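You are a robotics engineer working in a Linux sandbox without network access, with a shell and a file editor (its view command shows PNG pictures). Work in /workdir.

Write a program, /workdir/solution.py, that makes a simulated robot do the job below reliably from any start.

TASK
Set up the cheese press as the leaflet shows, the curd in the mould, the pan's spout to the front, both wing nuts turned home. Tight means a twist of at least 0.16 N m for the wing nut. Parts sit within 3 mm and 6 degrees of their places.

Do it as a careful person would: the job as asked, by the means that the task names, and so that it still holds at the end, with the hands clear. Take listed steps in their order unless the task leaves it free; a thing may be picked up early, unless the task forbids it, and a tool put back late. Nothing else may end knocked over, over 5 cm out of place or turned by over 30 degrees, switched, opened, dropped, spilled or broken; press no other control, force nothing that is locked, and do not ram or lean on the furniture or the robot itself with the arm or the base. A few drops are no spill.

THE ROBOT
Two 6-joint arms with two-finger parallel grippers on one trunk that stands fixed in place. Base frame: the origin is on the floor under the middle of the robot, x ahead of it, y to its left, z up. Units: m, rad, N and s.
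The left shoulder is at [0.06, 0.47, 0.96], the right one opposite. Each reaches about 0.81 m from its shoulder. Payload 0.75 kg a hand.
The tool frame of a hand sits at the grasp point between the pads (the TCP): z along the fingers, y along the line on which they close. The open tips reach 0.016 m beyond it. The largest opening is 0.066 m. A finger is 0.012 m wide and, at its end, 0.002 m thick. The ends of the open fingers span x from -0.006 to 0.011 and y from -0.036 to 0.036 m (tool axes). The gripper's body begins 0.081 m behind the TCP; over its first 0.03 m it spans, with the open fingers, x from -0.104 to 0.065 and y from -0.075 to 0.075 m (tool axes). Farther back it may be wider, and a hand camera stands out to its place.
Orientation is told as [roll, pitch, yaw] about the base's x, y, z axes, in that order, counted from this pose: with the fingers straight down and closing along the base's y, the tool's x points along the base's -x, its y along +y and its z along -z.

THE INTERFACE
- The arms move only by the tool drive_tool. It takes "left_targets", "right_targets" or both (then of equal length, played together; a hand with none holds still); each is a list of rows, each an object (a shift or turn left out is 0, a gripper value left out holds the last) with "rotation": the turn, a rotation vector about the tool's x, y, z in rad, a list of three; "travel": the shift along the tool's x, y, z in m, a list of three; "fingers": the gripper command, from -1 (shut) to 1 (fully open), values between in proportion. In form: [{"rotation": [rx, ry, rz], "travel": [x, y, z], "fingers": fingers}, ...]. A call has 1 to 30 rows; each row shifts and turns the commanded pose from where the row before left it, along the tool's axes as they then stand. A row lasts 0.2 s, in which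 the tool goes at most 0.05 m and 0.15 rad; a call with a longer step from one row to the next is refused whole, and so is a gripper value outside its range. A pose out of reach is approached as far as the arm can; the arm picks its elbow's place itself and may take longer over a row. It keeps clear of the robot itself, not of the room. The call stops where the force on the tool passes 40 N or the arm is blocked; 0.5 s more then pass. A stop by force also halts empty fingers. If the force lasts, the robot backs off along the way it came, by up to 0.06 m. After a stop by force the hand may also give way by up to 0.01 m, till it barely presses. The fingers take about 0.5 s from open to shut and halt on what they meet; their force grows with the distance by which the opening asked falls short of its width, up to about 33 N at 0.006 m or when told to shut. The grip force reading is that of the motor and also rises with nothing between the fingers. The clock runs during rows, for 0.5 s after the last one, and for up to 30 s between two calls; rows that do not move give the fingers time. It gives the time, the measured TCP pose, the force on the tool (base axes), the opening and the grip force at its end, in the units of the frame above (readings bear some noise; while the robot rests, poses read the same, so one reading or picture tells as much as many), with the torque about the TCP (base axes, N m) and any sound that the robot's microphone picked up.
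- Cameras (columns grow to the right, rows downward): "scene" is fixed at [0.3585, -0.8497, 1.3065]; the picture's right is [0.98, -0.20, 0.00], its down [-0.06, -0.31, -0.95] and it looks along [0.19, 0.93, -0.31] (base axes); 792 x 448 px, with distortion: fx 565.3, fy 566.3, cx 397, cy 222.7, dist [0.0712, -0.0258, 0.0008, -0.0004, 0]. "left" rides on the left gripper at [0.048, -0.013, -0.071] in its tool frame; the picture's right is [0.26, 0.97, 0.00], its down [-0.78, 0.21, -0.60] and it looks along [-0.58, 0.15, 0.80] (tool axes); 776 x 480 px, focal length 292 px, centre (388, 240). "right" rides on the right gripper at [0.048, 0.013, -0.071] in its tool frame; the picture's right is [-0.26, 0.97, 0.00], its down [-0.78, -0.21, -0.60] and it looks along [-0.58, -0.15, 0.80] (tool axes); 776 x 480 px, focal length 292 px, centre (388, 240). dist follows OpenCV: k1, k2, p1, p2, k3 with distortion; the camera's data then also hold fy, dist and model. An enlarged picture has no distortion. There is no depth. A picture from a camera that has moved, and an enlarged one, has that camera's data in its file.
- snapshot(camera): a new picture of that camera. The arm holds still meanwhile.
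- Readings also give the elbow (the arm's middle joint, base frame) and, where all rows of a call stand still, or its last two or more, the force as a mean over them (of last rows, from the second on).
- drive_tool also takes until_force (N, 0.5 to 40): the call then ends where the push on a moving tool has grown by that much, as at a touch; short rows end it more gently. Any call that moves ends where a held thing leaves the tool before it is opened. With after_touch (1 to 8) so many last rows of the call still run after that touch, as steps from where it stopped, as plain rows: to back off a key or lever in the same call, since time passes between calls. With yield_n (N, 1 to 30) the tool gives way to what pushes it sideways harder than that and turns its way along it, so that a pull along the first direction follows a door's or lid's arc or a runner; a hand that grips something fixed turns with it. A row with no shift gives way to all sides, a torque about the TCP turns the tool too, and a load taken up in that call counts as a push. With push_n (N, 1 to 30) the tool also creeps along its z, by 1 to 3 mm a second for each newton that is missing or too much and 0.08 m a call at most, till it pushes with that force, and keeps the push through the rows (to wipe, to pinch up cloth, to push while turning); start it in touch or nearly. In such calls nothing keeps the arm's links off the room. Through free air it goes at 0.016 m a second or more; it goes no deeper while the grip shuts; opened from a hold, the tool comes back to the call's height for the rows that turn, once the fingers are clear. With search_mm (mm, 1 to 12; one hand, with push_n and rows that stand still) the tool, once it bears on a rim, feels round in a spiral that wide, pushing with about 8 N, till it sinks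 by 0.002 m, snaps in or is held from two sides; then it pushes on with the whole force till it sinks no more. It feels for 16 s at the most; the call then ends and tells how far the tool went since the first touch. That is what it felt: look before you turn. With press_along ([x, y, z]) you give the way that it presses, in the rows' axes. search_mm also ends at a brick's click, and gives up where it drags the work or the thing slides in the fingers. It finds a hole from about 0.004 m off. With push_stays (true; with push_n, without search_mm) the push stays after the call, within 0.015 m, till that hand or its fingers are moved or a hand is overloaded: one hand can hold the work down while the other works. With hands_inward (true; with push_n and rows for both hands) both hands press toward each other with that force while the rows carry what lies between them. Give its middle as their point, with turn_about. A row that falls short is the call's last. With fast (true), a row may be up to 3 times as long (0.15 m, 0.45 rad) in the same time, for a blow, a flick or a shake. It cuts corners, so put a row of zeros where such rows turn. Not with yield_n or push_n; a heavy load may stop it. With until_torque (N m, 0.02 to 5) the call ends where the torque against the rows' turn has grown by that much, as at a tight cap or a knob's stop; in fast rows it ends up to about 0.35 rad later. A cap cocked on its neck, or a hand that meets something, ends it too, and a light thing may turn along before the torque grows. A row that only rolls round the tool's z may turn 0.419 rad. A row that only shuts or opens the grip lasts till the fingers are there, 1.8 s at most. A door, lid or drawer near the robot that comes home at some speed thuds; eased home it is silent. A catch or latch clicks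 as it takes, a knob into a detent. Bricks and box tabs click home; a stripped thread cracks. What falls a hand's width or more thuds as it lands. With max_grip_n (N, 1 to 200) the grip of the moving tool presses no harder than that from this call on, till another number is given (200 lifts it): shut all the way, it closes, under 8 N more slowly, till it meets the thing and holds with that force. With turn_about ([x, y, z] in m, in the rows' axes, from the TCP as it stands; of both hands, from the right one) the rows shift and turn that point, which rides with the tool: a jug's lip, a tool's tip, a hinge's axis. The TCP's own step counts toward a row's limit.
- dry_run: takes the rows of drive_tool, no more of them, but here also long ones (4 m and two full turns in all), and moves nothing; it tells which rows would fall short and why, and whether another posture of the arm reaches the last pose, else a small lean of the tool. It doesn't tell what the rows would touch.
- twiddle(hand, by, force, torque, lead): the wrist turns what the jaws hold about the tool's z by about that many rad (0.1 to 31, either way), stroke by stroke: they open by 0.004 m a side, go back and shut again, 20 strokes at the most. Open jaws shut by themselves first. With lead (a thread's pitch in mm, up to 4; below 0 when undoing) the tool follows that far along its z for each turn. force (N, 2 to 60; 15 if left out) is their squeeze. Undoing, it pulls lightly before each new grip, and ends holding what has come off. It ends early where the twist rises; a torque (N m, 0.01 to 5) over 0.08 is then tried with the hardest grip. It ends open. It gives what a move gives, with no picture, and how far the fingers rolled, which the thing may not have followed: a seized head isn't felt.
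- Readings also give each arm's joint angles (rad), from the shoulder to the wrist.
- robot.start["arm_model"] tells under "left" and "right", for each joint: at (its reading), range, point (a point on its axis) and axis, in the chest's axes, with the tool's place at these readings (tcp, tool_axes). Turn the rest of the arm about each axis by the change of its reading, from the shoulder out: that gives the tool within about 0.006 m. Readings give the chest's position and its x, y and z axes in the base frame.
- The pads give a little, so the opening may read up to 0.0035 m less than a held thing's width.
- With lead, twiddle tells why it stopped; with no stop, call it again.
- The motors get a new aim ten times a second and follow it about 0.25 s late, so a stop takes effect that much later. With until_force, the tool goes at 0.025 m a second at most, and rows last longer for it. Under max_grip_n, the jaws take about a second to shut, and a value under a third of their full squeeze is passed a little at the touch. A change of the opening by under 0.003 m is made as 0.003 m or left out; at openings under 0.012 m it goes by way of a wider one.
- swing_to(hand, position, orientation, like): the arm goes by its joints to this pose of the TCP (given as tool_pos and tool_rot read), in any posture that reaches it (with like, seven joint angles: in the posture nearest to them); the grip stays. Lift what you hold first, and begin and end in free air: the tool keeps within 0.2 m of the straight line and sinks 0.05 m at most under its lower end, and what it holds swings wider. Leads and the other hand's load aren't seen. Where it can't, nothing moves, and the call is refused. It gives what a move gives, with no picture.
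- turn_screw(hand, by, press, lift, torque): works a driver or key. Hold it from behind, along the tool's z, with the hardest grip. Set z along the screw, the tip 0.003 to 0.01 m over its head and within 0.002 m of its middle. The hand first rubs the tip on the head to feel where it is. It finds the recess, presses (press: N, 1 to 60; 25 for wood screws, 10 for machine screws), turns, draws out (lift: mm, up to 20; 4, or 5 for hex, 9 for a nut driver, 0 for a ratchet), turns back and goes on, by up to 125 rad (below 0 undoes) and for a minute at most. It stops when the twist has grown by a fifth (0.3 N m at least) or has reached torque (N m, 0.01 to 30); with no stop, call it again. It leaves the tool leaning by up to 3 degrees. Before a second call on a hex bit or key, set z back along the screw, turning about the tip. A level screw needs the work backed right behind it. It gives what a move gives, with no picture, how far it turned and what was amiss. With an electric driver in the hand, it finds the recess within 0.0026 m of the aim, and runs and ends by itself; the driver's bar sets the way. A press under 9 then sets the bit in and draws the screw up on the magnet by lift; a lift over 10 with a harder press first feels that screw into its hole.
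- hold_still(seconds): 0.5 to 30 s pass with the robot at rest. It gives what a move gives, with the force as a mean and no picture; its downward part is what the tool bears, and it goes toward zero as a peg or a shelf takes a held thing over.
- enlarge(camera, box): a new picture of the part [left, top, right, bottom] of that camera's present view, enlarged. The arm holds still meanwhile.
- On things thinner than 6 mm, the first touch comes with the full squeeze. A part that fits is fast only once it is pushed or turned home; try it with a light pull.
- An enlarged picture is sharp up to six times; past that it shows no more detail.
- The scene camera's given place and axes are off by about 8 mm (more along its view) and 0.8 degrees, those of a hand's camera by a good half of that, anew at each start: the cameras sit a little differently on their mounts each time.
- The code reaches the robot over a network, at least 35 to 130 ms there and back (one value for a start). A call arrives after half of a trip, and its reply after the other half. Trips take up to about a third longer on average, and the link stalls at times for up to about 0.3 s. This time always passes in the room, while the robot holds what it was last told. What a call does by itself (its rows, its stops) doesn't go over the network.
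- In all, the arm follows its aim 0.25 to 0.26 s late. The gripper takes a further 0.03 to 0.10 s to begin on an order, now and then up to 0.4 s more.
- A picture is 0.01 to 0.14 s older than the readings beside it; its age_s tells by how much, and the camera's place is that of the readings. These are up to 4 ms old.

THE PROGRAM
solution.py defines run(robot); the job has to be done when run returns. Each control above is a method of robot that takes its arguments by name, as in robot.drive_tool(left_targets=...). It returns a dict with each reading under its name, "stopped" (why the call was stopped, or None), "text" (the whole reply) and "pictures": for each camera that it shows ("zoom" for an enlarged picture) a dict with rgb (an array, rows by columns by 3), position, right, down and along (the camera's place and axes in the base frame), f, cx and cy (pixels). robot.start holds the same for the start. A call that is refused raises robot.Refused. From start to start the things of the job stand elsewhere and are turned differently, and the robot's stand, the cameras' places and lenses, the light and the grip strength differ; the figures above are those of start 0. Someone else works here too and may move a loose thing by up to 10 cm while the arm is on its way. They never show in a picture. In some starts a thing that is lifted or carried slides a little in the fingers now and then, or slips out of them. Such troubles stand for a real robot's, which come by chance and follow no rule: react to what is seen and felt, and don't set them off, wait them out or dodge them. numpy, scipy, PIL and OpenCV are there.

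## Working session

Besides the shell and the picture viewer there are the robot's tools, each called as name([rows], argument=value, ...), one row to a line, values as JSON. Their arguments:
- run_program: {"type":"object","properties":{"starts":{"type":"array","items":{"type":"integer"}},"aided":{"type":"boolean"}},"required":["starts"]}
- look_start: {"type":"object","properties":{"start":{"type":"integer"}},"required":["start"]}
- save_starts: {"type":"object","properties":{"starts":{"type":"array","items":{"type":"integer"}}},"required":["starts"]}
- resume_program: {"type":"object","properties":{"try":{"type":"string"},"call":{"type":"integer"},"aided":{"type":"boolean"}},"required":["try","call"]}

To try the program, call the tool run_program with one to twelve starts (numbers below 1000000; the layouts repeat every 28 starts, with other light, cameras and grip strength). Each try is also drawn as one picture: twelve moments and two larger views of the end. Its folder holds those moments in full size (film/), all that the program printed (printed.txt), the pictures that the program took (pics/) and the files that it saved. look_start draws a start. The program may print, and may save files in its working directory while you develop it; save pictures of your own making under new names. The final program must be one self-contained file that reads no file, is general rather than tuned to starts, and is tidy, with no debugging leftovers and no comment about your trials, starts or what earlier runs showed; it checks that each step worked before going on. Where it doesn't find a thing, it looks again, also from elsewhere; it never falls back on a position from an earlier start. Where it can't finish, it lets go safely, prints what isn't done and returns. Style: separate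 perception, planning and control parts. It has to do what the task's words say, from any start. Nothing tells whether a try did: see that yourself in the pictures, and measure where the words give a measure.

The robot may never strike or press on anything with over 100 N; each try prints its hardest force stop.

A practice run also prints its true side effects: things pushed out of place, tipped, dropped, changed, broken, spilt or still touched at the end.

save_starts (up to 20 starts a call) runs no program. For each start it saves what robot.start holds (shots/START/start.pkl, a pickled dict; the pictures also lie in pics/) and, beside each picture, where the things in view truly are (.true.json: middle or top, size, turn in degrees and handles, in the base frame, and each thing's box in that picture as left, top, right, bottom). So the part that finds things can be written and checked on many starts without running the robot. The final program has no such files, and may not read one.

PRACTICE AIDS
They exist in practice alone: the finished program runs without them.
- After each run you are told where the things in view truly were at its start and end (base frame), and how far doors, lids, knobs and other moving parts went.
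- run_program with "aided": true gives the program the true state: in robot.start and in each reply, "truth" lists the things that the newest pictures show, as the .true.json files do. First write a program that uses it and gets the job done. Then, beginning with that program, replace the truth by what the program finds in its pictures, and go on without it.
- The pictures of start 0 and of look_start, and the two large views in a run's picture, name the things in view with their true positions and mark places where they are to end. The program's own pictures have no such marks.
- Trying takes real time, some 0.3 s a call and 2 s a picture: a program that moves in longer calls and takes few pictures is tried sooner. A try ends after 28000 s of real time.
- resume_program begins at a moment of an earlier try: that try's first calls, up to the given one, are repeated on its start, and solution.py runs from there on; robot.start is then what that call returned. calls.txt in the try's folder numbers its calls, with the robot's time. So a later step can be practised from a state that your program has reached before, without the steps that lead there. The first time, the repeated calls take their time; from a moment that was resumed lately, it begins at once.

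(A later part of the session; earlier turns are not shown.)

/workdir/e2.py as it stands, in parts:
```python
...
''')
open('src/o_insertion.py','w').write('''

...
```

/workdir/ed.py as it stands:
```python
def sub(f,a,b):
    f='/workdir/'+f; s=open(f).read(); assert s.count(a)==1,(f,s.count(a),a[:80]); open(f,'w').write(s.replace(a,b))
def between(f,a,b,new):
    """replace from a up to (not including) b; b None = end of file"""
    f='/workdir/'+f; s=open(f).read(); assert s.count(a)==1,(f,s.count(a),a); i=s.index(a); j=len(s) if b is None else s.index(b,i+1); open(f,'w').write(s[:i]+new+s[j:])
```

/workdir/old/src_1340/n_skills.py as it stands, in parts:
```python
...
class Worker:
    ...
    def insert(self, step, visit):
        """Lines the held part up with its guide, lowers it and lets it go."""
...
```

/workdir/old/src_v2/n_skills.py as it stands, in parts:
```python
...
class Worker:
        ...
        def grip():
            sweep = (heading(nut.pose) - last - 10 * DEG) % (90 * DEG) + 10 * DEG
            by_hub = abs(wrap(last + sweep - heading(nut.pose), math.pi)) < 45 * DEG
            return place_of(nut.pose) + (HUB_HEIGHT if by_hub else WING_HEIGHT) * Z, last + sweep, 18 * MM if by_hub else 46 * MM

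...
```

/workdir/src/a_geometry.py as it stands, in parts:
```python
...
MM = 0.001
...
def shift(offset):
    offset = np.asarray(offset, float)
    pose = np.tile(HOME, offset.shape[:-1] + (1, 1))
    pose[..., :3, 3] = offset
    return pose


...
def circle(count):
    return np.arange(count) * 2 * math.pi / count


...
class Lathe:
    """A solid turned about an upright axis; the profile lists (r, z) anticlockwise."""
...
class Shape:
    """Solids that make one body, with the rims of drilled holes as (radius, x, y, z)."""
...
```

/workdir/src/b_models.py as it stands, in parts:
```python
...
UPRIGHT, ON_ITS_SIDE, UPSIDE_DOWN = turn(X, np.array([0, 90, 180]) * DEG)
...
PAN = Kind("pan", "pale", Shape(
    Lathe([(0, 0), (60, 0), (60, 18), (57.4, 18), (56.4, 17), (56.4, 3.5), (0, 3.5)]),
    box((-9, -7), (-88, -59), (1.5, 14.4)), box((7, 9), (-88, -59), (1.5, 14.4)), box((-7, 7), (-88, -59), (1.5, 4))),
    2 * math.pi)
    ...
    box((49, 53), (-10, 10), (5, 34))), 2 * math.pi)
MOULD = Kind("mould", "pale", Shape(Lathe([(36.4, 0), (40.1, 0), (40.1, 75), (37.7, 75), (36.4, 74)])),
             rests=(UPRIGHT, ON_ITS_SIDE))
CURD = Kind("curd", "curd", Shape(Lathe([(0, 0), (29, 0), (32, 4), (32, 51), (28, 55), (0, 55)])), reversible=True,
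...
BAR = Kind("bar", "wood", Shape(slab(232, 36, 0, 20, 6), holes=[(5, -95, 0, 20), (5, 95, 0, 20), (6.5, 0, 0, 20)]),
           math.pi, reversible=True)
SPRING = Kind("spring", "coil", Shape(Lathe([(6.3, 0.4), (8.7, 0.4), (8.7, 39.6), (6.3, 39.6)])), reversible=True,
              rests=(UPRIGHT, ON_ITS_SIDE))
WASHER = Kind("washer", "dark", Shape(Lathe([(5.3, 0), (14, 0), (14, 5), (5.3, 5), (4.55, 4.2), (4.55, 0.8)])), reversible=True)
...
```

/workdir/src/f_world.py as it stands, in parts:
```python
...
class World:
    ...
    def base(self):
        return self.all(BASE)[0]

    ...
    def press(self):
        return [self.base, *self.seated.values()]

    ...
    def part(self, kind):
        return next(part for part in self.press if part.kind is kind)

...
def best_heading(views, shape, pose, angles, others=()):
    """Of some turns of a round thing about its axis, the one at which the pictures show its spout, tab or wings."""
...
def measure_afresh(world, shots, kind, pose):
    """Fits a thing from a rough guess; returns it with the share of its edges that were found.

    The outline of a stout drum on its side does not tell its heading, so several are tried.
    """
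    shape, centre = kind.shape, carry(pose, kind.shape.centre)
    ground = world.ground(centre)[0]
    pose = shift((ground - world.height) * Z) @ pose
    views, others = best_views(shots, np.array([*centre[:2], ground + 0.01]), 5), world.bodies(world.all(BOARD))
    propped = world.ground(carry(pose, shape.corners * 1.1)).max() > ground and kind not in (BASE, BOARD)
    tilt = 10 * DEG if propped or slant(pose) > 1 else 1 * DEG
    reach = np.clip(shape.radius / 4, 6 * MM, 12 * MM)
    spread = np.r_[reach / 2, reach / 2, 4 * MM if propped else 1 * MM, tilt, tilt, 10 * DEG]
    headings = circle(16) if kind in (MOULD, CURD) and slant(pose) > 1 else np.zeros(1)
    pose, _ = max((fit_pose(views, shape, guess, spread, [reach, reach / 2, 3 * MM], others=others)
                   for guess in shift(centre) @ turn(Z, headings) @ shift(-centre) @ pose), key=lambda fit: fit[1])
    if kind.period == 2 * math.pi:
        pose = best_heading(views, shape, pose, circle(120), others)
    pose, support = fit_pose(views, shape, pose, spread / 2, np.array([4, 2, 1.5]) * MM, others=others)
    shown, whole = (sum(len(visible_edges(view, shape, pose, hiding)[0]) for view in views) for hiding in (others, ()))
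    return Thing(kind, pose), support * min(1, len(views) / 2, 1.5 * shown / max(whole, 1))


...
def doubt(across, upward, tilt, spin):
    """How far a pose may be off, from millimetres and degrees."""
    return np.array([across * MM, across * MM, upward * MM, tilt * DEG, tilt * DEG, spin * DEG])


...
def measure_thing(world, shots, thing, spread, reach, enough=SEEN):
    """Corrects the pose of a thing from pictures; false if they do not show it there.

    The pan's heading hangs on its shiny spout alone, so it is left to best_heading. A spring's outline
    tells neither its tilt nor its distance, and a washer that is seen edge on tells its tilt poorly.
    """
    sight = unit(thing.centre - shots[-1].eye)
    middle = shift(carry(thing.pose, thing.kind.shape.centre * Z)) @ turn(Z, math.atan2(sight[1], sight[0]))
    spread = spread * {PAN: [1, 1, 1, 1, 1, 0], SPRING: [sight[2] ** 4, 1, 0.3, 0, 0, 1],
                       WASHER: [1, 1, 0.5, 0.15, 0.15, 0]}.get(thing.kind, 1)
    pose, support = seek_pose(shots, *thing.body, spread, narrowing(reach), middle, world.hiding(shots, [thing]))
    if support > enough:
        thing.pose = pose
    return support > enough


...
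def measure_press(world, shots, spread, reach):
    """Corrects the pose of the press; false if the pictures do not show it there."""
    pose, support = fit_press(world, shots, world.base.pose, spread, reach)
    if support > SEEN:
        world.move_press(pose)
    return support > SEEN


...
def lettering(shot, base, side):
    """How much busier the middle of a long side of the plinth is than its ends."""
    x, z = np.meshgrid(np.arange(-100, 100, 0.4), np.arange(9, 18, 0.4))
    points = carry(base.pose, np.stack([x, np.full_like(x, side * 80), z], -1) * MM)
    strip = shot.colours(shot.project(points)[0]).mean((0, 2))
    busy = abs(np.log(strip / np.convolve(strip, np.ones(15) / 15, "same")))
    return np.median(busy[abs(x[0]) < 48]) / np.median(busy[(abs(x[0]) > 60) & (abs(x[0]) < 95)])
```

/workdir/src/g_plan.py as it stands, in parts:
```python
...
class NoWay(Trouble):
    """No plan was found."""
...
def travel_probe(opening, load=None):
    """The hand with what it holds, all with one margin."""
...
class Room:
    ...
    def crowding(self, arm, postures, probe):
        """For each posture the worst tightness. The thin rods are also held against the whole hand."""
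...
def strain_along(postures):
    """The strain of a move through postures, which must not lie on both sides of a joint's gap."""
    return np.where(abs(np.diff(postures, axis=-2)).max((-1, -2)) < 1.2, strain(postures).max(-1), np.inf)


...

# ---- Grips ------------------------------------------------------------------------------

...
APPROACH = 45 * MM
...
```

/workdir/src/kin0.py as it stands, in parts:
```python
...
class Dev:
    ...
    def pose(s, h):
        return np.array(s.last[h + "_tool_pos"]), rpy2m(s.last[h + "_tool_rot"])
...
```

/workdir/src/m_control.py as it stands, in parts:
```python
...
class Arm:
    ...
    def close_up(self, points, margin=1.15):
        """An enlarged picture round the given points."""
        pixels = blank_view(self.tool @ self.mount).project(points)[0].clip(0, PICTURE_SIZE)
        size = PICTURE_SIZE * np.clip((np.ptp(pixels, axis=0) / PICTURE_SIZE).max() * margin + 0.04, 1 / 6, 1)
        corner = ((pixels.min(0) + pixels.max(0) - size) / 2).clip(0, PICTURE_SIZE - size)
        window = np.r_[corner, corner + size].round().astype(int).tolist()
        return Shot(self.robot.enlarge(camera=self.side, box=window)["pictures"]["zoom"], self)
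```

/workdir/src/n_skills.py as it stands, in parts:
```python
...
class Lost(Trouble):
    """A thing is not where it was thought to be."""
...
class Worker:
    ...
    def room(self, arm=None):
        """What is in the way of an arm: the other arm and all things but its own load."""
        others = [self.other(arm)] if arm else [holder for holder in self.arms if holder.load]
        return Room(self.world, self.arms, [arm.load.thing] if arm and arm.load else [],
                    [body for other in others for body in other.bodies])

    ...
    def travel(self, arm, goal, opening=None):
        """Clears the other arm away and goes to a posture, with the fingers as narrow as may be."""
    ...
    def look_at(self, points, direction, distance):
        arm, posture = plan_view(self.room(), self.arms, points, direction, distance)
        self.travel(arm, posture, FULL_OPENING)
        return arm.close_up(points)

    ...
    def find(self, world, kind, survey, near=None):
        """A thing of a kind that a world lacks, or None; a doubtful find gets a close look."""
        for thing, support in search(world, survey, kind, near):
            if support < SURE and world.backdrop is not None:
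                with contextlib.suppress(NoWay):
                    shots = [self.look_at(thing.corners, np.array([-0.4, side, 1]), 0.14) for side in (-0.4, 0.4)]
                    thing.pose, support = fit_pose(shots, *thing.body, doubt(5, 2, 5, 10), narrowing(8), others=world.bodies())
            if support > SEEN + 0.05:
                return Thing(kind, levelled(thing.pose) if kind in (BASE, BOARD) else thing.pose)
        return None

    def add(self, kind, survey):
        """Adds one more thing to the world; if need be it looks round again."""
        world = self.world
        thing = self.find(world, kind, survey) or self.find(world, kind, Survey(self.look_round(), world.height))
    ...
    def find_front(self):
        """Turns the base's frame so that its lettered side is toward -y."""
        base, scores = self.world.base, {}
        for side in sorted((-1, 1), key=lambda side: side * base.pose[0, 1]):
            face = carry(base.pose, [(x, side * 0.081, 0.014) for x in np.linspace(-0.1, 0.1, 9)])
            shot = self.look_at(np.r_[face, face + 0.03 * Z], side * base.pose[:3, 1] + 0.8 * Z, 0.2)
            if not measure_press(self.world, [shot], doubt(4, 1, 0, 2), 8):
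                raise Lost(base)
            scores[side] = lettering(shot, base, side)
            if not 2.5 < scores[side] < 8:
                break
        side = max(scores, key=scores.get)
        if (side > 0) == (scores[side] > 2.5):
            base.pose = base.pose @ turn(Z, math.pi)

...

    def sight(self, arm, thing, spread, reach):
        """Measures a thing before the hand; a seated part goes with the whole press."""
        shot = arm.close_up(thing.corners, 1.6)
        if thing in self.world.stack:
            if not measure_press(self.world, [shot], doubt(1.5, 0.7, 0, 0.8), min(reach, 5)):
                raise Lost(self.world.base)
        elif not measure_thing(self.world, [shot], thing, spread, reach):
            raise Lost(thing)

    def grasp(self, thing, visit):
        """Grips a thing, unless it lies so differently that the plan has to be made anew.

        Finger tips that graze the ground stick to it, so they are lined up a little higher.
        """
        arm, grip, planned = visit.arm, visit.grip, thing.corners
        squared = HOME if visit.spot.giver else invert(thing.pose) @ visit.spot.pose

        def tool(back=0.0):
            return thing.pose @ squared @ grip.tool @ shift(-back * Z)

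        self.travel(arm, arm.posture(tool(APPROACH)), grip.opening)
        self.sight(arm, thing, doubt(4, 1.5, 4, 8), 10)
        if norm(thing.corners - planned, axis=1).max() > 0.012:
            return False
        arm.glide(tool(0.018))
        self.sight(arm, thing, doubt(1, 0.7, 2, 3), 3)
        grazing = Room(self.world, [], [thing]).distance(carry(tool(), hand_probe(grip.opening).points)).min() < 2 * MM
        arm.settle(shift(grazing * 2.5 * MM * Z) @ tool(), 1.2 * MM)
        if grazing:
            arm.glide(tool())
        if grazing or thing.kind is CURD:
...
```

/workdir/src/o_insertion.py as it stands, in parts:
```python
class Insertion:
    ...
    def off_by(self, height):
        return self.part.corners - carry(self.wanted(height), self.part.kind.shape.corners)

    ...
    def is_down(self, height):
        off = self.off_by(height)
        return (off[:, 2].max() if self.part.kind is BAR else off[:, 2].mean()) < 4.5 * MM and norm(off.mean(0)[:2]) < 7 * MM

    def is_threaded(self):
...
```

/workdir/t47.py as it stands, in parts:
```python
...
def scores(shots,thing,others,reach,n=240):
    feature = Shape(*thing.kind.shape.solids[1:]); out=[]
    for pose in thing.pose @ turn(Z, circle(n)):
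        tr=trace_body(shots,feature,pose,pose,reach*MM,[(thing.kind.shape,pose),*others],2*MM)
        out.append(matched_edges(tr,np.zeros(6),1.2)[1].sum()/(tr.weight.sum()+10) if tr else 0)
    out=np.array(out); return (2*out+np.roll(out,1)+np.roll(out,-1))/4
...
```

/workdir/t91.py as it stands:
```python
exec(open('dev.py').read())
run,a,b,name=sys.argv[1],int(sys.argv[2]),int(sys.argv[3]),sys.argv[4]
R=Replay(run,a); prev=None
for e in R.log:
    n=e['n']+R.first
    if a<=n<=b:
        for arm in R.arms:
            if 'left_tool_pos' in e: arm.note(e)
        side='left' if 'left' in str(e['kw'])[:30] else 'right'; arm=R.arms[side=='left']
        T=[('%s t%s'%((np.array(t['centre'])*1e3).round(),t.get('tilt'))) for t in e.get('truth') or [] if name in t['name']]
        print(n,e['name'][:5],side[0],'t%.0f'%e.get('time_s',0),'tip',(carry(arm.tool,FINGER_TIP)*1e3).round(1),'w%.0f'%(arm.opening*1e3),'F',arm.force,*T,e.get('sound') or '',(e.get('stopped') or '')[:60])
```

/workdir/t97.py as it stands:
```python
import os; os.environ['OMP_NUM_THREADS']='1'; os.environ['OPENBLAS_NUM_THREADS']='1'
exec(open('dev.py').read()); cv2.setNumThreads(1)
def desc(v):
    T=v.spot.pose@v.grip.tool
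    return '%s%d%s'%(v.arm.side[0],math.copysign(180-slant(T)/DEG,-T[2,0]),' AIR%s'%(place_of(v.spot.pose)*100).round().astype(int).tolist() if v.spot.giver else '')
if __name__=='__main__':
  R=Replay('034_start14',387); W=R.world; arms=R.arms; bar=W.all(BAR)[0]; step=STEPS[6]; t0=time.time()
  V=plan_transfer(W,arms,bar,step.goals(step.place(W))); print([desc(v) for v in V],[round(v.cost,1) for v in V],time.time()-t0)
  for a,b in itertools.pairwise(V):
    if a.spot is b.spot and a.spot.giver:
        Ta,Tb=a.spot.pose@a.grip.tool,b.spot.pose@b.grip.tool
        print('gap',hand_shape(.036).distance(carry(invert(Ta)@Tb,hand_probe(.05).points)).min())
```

```bash
cd /workdir && cat /tmp/moved1.txt /tmp/lying1.txt; python3 lg.py 034_start20 333 356 -a | cut -c1-170; python3 t91.py 034_start20 337 354 "press spring" | grep -v enlar | cut -c1-150;  sed -n '/^def shows_coils/,/^def fit_pose/p' src/c_vision.py
```

```text
0 pa1 gr2 mo1 cu1 fo1 pu1 ba2 sp2 sp1 wa2 wa2 nu2 nu1
0 mo1 cu1 pu1 sp2 nu3
1 mo1 cu1 pu1 sp1 nu1
2 mo1 cu1 pu1 sp2 nu2
3 mo1 cu1 pu1 sp1 nu1
4 mo1 cu1 pu1 sp1 nu1
5 **mould@[460, 396] y92** cu1 pu1 sp1 nu2
#333 t542 r1643 check_seat left bar off [0 0 0]
  f134 o bar .59 -1.2 0.7 1.0 | -0 0 -0
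#334 t542 r1644 fit step7:spring
#334 t542 r1644 plan_transfer -> [<right lean 49 az -255 at [398 -264 925] c0.2> <right lean 50 az 52 at [401 18 1086] c0.3 FINAL>] 0s
#334 t542 r1644 take spring[398 -264 945] t0 <right lean 49 az -255 at [398 -264 925] c0.2>
  f135 t spring .59 0.0 -1.5 -0.8 | 0 0 12
  f136 t spring .44 -0.6 -0.2 -0.1 | -0 -0 0
#341 t556 r1670 settle 1 [0.87 0.52 -0.39]
#342 t558 r1671 shut -> 15.6 F [9.3 2.7 -1.3]
#343 t559 r1675 plan_transfer -> [<right lean 50 az 52 at [401 18 1086] c0.3 FINAL>] 0s
#343 t559 r1675 run right spring off [-4 -283.4 -133.5]
  f137 s press .53 0.1 1.4 0.4 | 0 0 -0
#349 t567 r1694 settle 1 [0.24 0.44 -0.63]
  f138 s press .53 0.1 -0.0 0.1 | 0 0 -0
#350 t567 r1696 HOVER [0.5 0.5] TRUE (-4 -3) z241 t1 y72
#353 t578 r1726 FEEL 9s [4.3 4.2 -29.5]
337 drive r t552 tip [ 406.  -293.6  971.4] w31 F [ 1.2 -0.7  3.2] [ 398. -273.  945.] t0 [ 576. -322.  945.] t0  
339 drive r t555 tip [ 402.8 -273.7  951.3] w31 F [-6.1 -1.4 -0.4] [ 398. -273.  945.] t0 [ 576. -322.  945.] t0  
341 drive r t556 tip [ 396.3 -261.8  940.1] w31 F [ 9.2  0.9 -1.7] [ 398. -273.  945.] t0 [ 576. -322.  945.] t0  
342 drive r t558 tip [ 395.2 -261.5  939.8] w16 F [ 9.3  2.7 -1.3] [ 400. -272.  945.] t1 [ 576. -322.  945.] t0  
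343 drive r t559 tip [ 395.3 -261.   968.8] w16 F [-0.6  1.3 -5.5] [ 400. -272.  974.] t1 [ 576. -322.  945.] t0  
344 drive r t562 tip [ 400.8 -140.5 1183.7] w16 F [-0.5  0.2 -3.6] [ 394. -148. 1192.] t19 [ 576. -322.  945.] t0  
346 drive r t564 tip [ 355.9  -58.9 1183.1] w16 F [ -6.3 -10.8  -9.5] [ 349.  -66. 1191.] t19 [ 576. -322.  945.] t0  
348 drive r t566 tip [ 404.2   22.8 1181.1] w16 F [0.3 0.  2.9] [ 397.   14. 1185.] t1 [ 576. -322.  945.] t0  
349 drive r t567 tip [ 404.1   23.8 1172.5] w16 F [ 8.3 13.4  6.5] [ 396.   15. 1177.] t1 [ 576. -322.  945.] t0  
351 drive r t570 tip [ 402.9   22.3 1165.9] w16 F [5.1 7.6 7.4] [ 395.   13. 1170.] t2 [ 576. -322.  945.] t0  
352 drive r t577 tip [ 407.3   26.6 1136.5] w16 F [3.8 5.4 3.7] [ 400.   17. 1141.] t7 [ 576. -322.  945.] t0  stopped in row 3 (right hand): it sank 
353 swing r t578 tip [ 407.3   26.5 1136.5] w16 F [-1.5 -1.6 -1.9] [ 400.   17. 1141.] t7 [ 576. -322.  945.] t0  
354 drive r t580 tip [ 406.1   23.2 1115.4] w16 F [ 9.4 12.3  7. ] [ 399.   15. 1120.] t1 [ 576. -322.  945.] t0  
def shows_coils(view, pose):
    pitch, scale = coil_pitch(view, pose)
    return max(8, 2.8 * scale) < norm(pitch) < 100


def coil_outline(view, pose):
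    """A copy of a view in which the stripes of a spring's coils make up a solid cylinder."""
    pitch, scale = coil_pitch(view, pose)
    blur = max(0.7, 0.15 * scale)
    grey = np.log(cv2.GaussianBlur(np.float32(view.rgb).mean(2), (0, 0), blur) + 20)
    stripes = np.float32(abs(np.dstack(np.gradient(grey)[::-1]) @ unit(pitch)) * blur)
    for operation, length in ((cv2.MORPH_CLOSE, 0.6), (cv2.MORPH_OPEN, 1.25)):
        half = np.int32(np.rint(length * pitch))
        line = cv2.line(np.zeros(2 * abs(half[::-1]) + 1, np.uint8), abs(half) - half, abs(half) + half, 1)
        stripes = cv2.morphologyEx(stripes, operation, line)
    return view.repainted(np.dstack([255 * stripes ** 2 / (stripes ** 2 + 0.01)] * 3))


def coil_rhythm(view, pose):
    """The share of the shading along a spring's near side that repeats from coil to coil."""
    eye = carry(invert(pose), view.eye)
    z, bearing = np.meshgrid(np.arange(6, 33, 0.25) * MM, np.arange(-50, 51, 10) * DEG + math.atan2(eye[1], eye[0]))
    radius = SPRING.shape.high[0]
    points = carry(pose, np.stack([radius * np.cos(bearing), radius * np.sin(bearing), z], -1))
    shown = view.shows(points.reshape(-1, 3)).reshape(*z.shape, 1)
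    shades = np.log(view.colours(view.project(points)[0]) + 20)
    shades = (shades - shades.mean(1, keepdims=True)) * shown
    waves = np.exp(2j * math.pi * np.outer([1, 2], z[0]) / COIL_PITCH)
    return (2 * abs(waves @ shades) ** 2 / shown.sum(1, keepdims=True).clip(30)).sum() / (shades ** 2 + 0.05 ** 2).sum()


# ---- Fitting a shape's edges to pictures ----------------------------------------------

@dataclass
class EdgeTrace:
    """Contrast across the expected edges of a body, sampled along their normals."""
    gain: np.ndarray
    stride: np.ndarray
    contrast: np.ndarray
    weight: np.ndarray

    SAMPLES = 9

    def peaks(self):
        """Where contrast peaks (in strides off the expected edge), and how strongly."""
        before, here, after = self.contrast[:, :-2], self.contrast[:, 1:-1], self.contrast[:, 2:]
        peak = (here > before) & (here >= after)
        offset = np.where(peak, 0.5 * (before - after) / np.minimum(before - 2 * here + after, -1e-9), 0)
        return np.arange(1 - self.SAMPLES, self.SAMPLES) + offset, peak * here ** 2 / (here ** 2 + 0.05 ** 2)


def visible_edges(view, shape, pose, others=(), step=None):
    eye = carry(invert(pose), view.eye)
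    step = step or min(shape.radius / 20, max(0.1, norm(eye - shape.centre) - shape.radius) * 12 / view.focal)
    points, directions = shape.edges(eye, step)
    points, directions = carry(pose, points), directions @ pose[:3, :3].T
    shown = view.shows(points, [(shape, pose), *others])
    return points[shown], directions[shown]


def trace_edges(view, points, directions, pivot, reach):
    pixels, depth = view.project(points)
    tangent = view.project(points + 0.1 * MM * directions)[0] - pixels
    weight = np.minimum(1, norm(tangent, axis=1) * depth / (0.1 * MM * view.focal))
    tangent = unit(tangent)
    normal = tangent[:, ::-1] * [1, -1]
    stride = max(0.7, reach * view.focal / np.median(depth) / (EdgeTrace.SAMPLES - 1))
    across = np.arange(-EdgeTrace.SAMPLES - 1, EdgeTrace.SAMPLES + 2) * stride
    table = pixels[:, None] + across[:, None] * normal[:, None]
    colours = np.array([view.colours(table + k * max(1.5, stride) * tangent[:, None], stride) for k in (-1, 0, 1)])
    left, middle, right = colours / np.exp(np.log(colours[1] + 20).mean(1, keepdims=True)) @ TONES
    mean = (left + middle + right) / 3
    contrast = norm(mean[:, 2:] - mean[:, :-2], axis=2) - 0.5 * norm(left - right, axis=2)[:, 1:-1]
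    local = np.c_[normal * view.focal, -(normal * (pixels - view.centre)).sum(1)] / depth[:, None]
    pull = local @ view.pose[:3, :3].T / stride
    gain = np.c_[pull, np.cross(points - place_of(pivot), pull)].reshape(-1, 2, 3) @ pivot[:3, :3]
    return EdgeTrace(gain.reshape(-1, 6), stride * depth / view.focal, np.maximum(contrast, 0), weight)


def trace_body(views, shape, pose, pivot, reach, others=(), step=None):
    traces = []
    for view in views:
        points, directions = visible_edges(view, shape, pose, others, step)
        if len(points) > 5:
            traces.append(vars(trace_edges(view, points, directions, pivot, reach)).values())
    return EdgeTrace(*joined(traces)) if traces else None


def matched_edges(trace, step, tolerance):
    """For each point the offset of the most likely edge, and the trust in it."""
    offsets, strength = trace.peaks()
    likelihood = strength * np.exp(-0.5 * ((offsets - (trace.gain @ step)[:, None]) / tolerance) ** 2)
    best = likelihood.argmax(1)[:, None]
    return np.take_along_axis(offsets, best, 1)[:, 0], np.take_along_axis(likelihood, best, 1)[:, 0] * trace.weight


def best_jump(trace, spread):
    """The one of many trial steps that lays the most edges on contrast."""
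    limit = np.minimum(2.5 * spread, (trace.SAMPLES - 1) / np.maximum(np.percentile(abs(trace.gain), 90, axis=0), 1e-9))
    trials = np.random.default_rng(0).uniform(-1, 1, (1200, 6)) * limit
    trials[:400] *= np.linspace(0, 1, 400)[:, None]
    keep = slice(None, None, 1 + len(trace.gain) // 600)
    worth = np.pad(trace.contrast[keep] / (trace.contrast[keep] + 0.1) * trace.weight[keep, None], ((0, 0), (1, 1)))
    column = np.clip(np.rint(trials @ trace.gain[keep].T) + trace.SAMPLES + 1, 0, worth.shape[1] - 1).astype(int)
    return trials[worth[np.arange(len(worth)), column].sum(1).argmax()]


def fit_pose(views, shape, pose, spread, reaches, pivot=None, others=()):
```

```bash
cd /workdir && cat > /tmp/e8.py <<'EOF'
import sys; sys.path.insert(0,'/workdir')
from ed import *
sub('src/b_models.py','''Shape(Lathe([(36.4, 0), (40.1, 0), (40.1, 75), (37.7, 75), (36.4, 74)])),
             rests=(UPRIGHT, ON_ITS_SIDE))''','''Shape(Lathe([(36.4, 1), (37.7, 0), (40.1, 0), (40.1, 75), (37.7, 75), (36.4, 74)])),
             reversible=True, rests=(UPRIGHT, ON_ITS_SIDE))''')
f='src/f_world.py'
sub(f,"headings = circle(16) if","headings = circle(16) / 2 if")
sub(f,"circle(16) / 2 if","circle(8) / 2 if")
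sub(f,'''    The pan's heading hangs on its shiny spout alone, so it is left to best_heading. A spring's outline
    tells neither its tilt nor its distance, and a washer that is seen edge on tells its tilt poorly.
''','''    The pan's heading hangs on its shiny spout alone, so it is left to best_heading. A spring's outline does not
    tell its tilt, nor in one picture its distance, and a washer that is seen edge on tells its tilt poorly.
''')
sub(f,'''    spread = spread * {PAN: [1, 1, 1, 1, 1, 0], SPRING: [sight[2] ** 4, 1, 0.3, 0, 0, 1],
                       WASHER: [1, 1, 0.5, 0.15, 0.15, 0]}.get(thing.kind, 1)
''','''    spread = spread * {PAN: [1, 1, 1, 1, 1, 0], WASHER: [1, 1, 0.5, 0.15, 0.15, 0],
                       SPRING: [1, 1, 1.5, 0, 0, 1] if len(shots) > 1 else [sight[2] ** 4, 1, 0.3, 0, 0, 1]}.get(thing.kind, 1)
''')
f='src/g_plan.py'
sub(f,'''# ---- Grips ----''','''def plan_side_step(room, arm, tool, opening):
    """A free posture beside a tool pose, from which a second picture tells distances; None if there is none."""
    here, *beside = arm.posture(tool @ shift(np.outer([0, -0.05, 0.05, -0.035, 0.035], Y)))
    limit = max(1, 1.1 * room.crowding(arm, here, travel_probe(opening)))
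    return next((posture for posture in beside if np.isfinite(strain_along(np.array([here, posture])))
                 and room.crowding(arm, posture, travel_probe(opening)) < limit), None)


# ---- Grips ----''')
f='src/n_skills.py'
between(f,'''    def sight(self, arm, thing, spread, reach):''','''    def grasp(self''','''    def sight(self, arm, thing, spread, reach, earlier=()):
        """Measures a thing before the hand; a seated part goes with the whole press."""
        shots = [*earlier, arm.close_up(thing.corners, 1.6)]
        if thing in self.world.stack:
            if not measure_press(self.world, shots, doubt(1.5, 0.7, 0, 0.8), min(reach, 5)):
                raise Lost(self.world.base)
        elif not measure_thing(self.world, shots, thing, spread, reach):
            raise Lost(thing)

    def side_view(self, arm, thing, tool, opening):
        """A picture of a thing from beside a tool pose, if the hand gets there."""
        posture = plan_side_step(self.room(arm), arm, tool, opening)
        if posture is not None:
            with contextlib.suppress(NoWay):
                self.travel(arm, posture, opening)
                return [arm.close_up(thing.corners, 1.6)]
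        return []

''')
sub(f,'''        self.travel(arm, arm.posture(tool(APPROACH)), grip.opening)
        self.sight(arm, thing, doubt(4, 1.5, 4, 8), 10)
''','''        earlier = self.side_view(arm, thing, tool(APPROACH), grip.opening) if thing.kind is SPRING else []
        self.travel(arm, arm.posture(tool(APPROACH)), grip.opening)
        self.sight(arm, thing, doubt(4, 1.5, 4, 8), 10, earlier)
''')
between(f,'''            shot = self.look_at(np.r_[face, face + 0.03 * Z], side''','''        side = max(scores''','''            with contextlib.suppress(NoWay):
                shot = self.look_at(np.r_[face, face + 0.03 * Z], side * base.pose[:3, 1] + 0.8 * Z, 0.2)
                if not measure_press(self.world, [shot], doubt(4, 1, 0, 2), 8):
                    raise Lost(base)
                scores[side] = lettering(shot, base, side)
                if not 2.5 < scores[side] < 8:
                    break
        if not scores:
            raise NoWay("no place to look at the base from")
''')
sub('src/o_insertion.py','''        off = self.off_by(height)
        return (off[:, 2].max() if self.part.kind is BAR else off[:, 2].mean()) < 4.5 * MM and norm(off.mean(0)[:2]) < 7 * MM
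''','''        off, kind = self.off_by(height), self.part.kind
        return ((off[:, 2].max() if kind is BAR else off[:, 2].mean()) < 4.5 * MM
                and norm(off.mean(0)[:2]) < (9 if kind is SPRING else 7) * MM)
''')
EOF
python3 /tmp/e8.py; cat /tmp/moved1.txt /tmp/lying1.txt
```

```text
0 pa1 gr2 mo1 cu1 fo1 pu1 ba2 sp2 sp1 wa2 wa2 nu2 nu1
1 pa1 gr2 mo1 cu1 fo1 pu2 ba1 sp2 sp1 wa2 wa1 nu1 nu1
2 pa1 gr2 mo1 cu1 fo1 pu1 ba2 sp1 sp1 wa2 wa1 nu1 nu1
3 pa1 gr3 mo1 cu1 fo1 pu1 ba1 sp1 sp1 wa1 wa1 nu1 nu1
4 pa2 gr3 mo1 cu1 fo1 pu1 ba1 sp1 sp1 wa1 wa1 nu1 nu1
5 pa1 gr2 mo1 cu1 fo1 pu1 ba2 sp1 sp1 wa2 wa1 nu2 nu1
6 pa1 gr1 mo1 cu1 fo1 pu2 ba2 sp2 sp1 wa2 wa2 nu2 nu1
0 mo1 cu1 pu1 sp2 nu3
1 mo1 cu1 pu1 sp1 nu1
2 mo1 cu1 pu1 sp2 nu2
3 mo1 cu1 pu1 sp1 nu1
4 mo1 cu1 pu1 sp1 nu1
5 **mould@[460, 396] y92** cu1 pu1 sp1 nu2
6 mo1 cu1 **pusher@[425, 93] y-176** sp2 nu2
7 mo1 cu1 pu1 sp1 nu1
8 mo1 cu1 pu1 sp2 nu2
9 mo1 cu1 pu1 sp1 nu1
10 mo1 cu1 pu1 sp2 nu2
11 mo1 cu1 pu1 sp1 nu1
12 mo1 cu1 pu1 sp1 nu1
13 mo1 cu1 pu1 sp2 nu2
14 **mould@[495, 193] y-172** cu1 pu1 **spring@[411, -252] y-42** nu1
15 **mould@[433, 315] y101** cu1 pu1 sp1 nu1
16 mo1 cu1 pu1 sp1 nu1
17 mo1 cu1 pu1 sp1 nu1
18 mo1 cu1 pu1 sp1 nu1
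19 mo1 cu1 pu1 sp1 nu1
20 **mould@[442, 331] y-36** cu1 pu1 sp1 nu1
21 **mould@[452, 359] y113** cu1 pu1 sp1 nu1
22 mo1 cu1 pu1 sp2 nu1
23 mo1 cu1 pu1 sp1 nu1
24 mo1 cu1 pu1 sp1 nu1
```

```bash
cd /workdir; pgrep -af t98.py; tail -30 /tmp/moved1.txt; echo ----; tail -40 /tmp/lying1.txt; wc -l src/*.py; free -m
```

```text
0 pa1 gr2 mo1 cu1 fo1 pu1 ba2 sp2 sp1 wa2 wa2 nu2 nu1
1 pa1 gr2 mo1 cu1 fo1 pu2 ba1 sp2 sp1 wa2 wa1 nu1 nu1
2 pa1 gr2 mo1 cu1 fo1 pu1 ba2 sp1 sp1 wa2 wa1 nu1 nu1
3 pa1 gr3 mo1 cu1 fo1 pu1 ba1 sp1 sp1 wa1 wa1 nu1 nu1
4 pa2 gr3 mo1 cu1 fo1 pu1 ba1 sp1 sp1 wa1 wa1 nu1 nu1
5 pa1 gr2 mo1 cu1 fo1 pu1 ba2 sp1 sp1 wa2 wa1 nu2 nu1
6 pa1 gr1 mo1 cu1 fo1 pu2 ba2 sp2 sp1 wa2 wa2 nu2 nu1
7 pa1 gr1 mo1 cu1 fo1 pu1 ba1 sp1 sp1 wa2 wa1 nu1 nu1
----
0 mo1 cu1 pu1 sp2 nu3
1 mo1 cu1 pu1 sp1 nu1
2 mo1 cu1 pu1 sp2 nu2
3 mo1 cu1 pu1 sp1 nu1
4 mo1 cu1 pu1 sp1 nu1
5 **mould@[460, 396] y92** cu1 pu1 sp1 nu2
6 mo1 cu1 **pusher@[425, 93] y-176** sp2 nu2
7 mo1 cu1 pu1 sp1 nu1
8 mo1 cu1 pu1 sp2 nu2
9 mo1 cu1 pu1 sp1 nu1
10 mo1 cu1 pu1 sp2 nu2
11 mo1 cu1 pu1 sp1 nu1
12 mo1 cu1 pu1 sp1 nu1
13 mo1 cu1 pu1 sp2 nu2
14 **mould@[495, 193] y-172** cu1 pu1 **spring@[411, -252] y-42** nu1
15 **mould@[433, 315] y101** cu1 pu1 sp1 nu1
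16 mo1 cu1 pu1 sp1 nu1
17 mo1 cu1 pu1 sp1 nu1
18 mo1 cu1 pu1 sp1 nu1
19 mo1 cu1 pu1 sp1 nu1
20 **mould@[442, 331] y-36** cu1 pu1 sp1 nu1
21 **mould@[452, 359] y113** cu1 pu1 sp1 nu1
22 mo1 cu1 pu1 sp2 nu1
23 mo1 cu1 pu1 sp1 nu1
24 mo1 cu1 pu1 sp1 nu1
25 **mould@[435, 300] y86** cu1 **pusher@[326, -152] y-178** sp1 nu1
26 **mould@[459, 206] y-31** cu1 pu1 sp1 nu1
27 **mould@[434, 249] y80** cu1 pu1 sp1 nu1
   330 src/a_geometry.py
   108 src/b_models.py
   249 src/c_vision.py
   146 src/d_calibration.py
    95 src/e_search.py
   305 src/f_world.py
   484 src/g_plan.py
   238 src/h_press.py
   109 src/kin0.py
   190 src/m_control.py
   440 src/n_skills.py
   170 src/o_insertion.py
   110 src/p_turning.py
    22 src/z_job.py
  2996 total
               total        used        free      shared  buff/cache   available
Mem:            3984         466        3222          13         539        3517
Swap:              0           0           0
```

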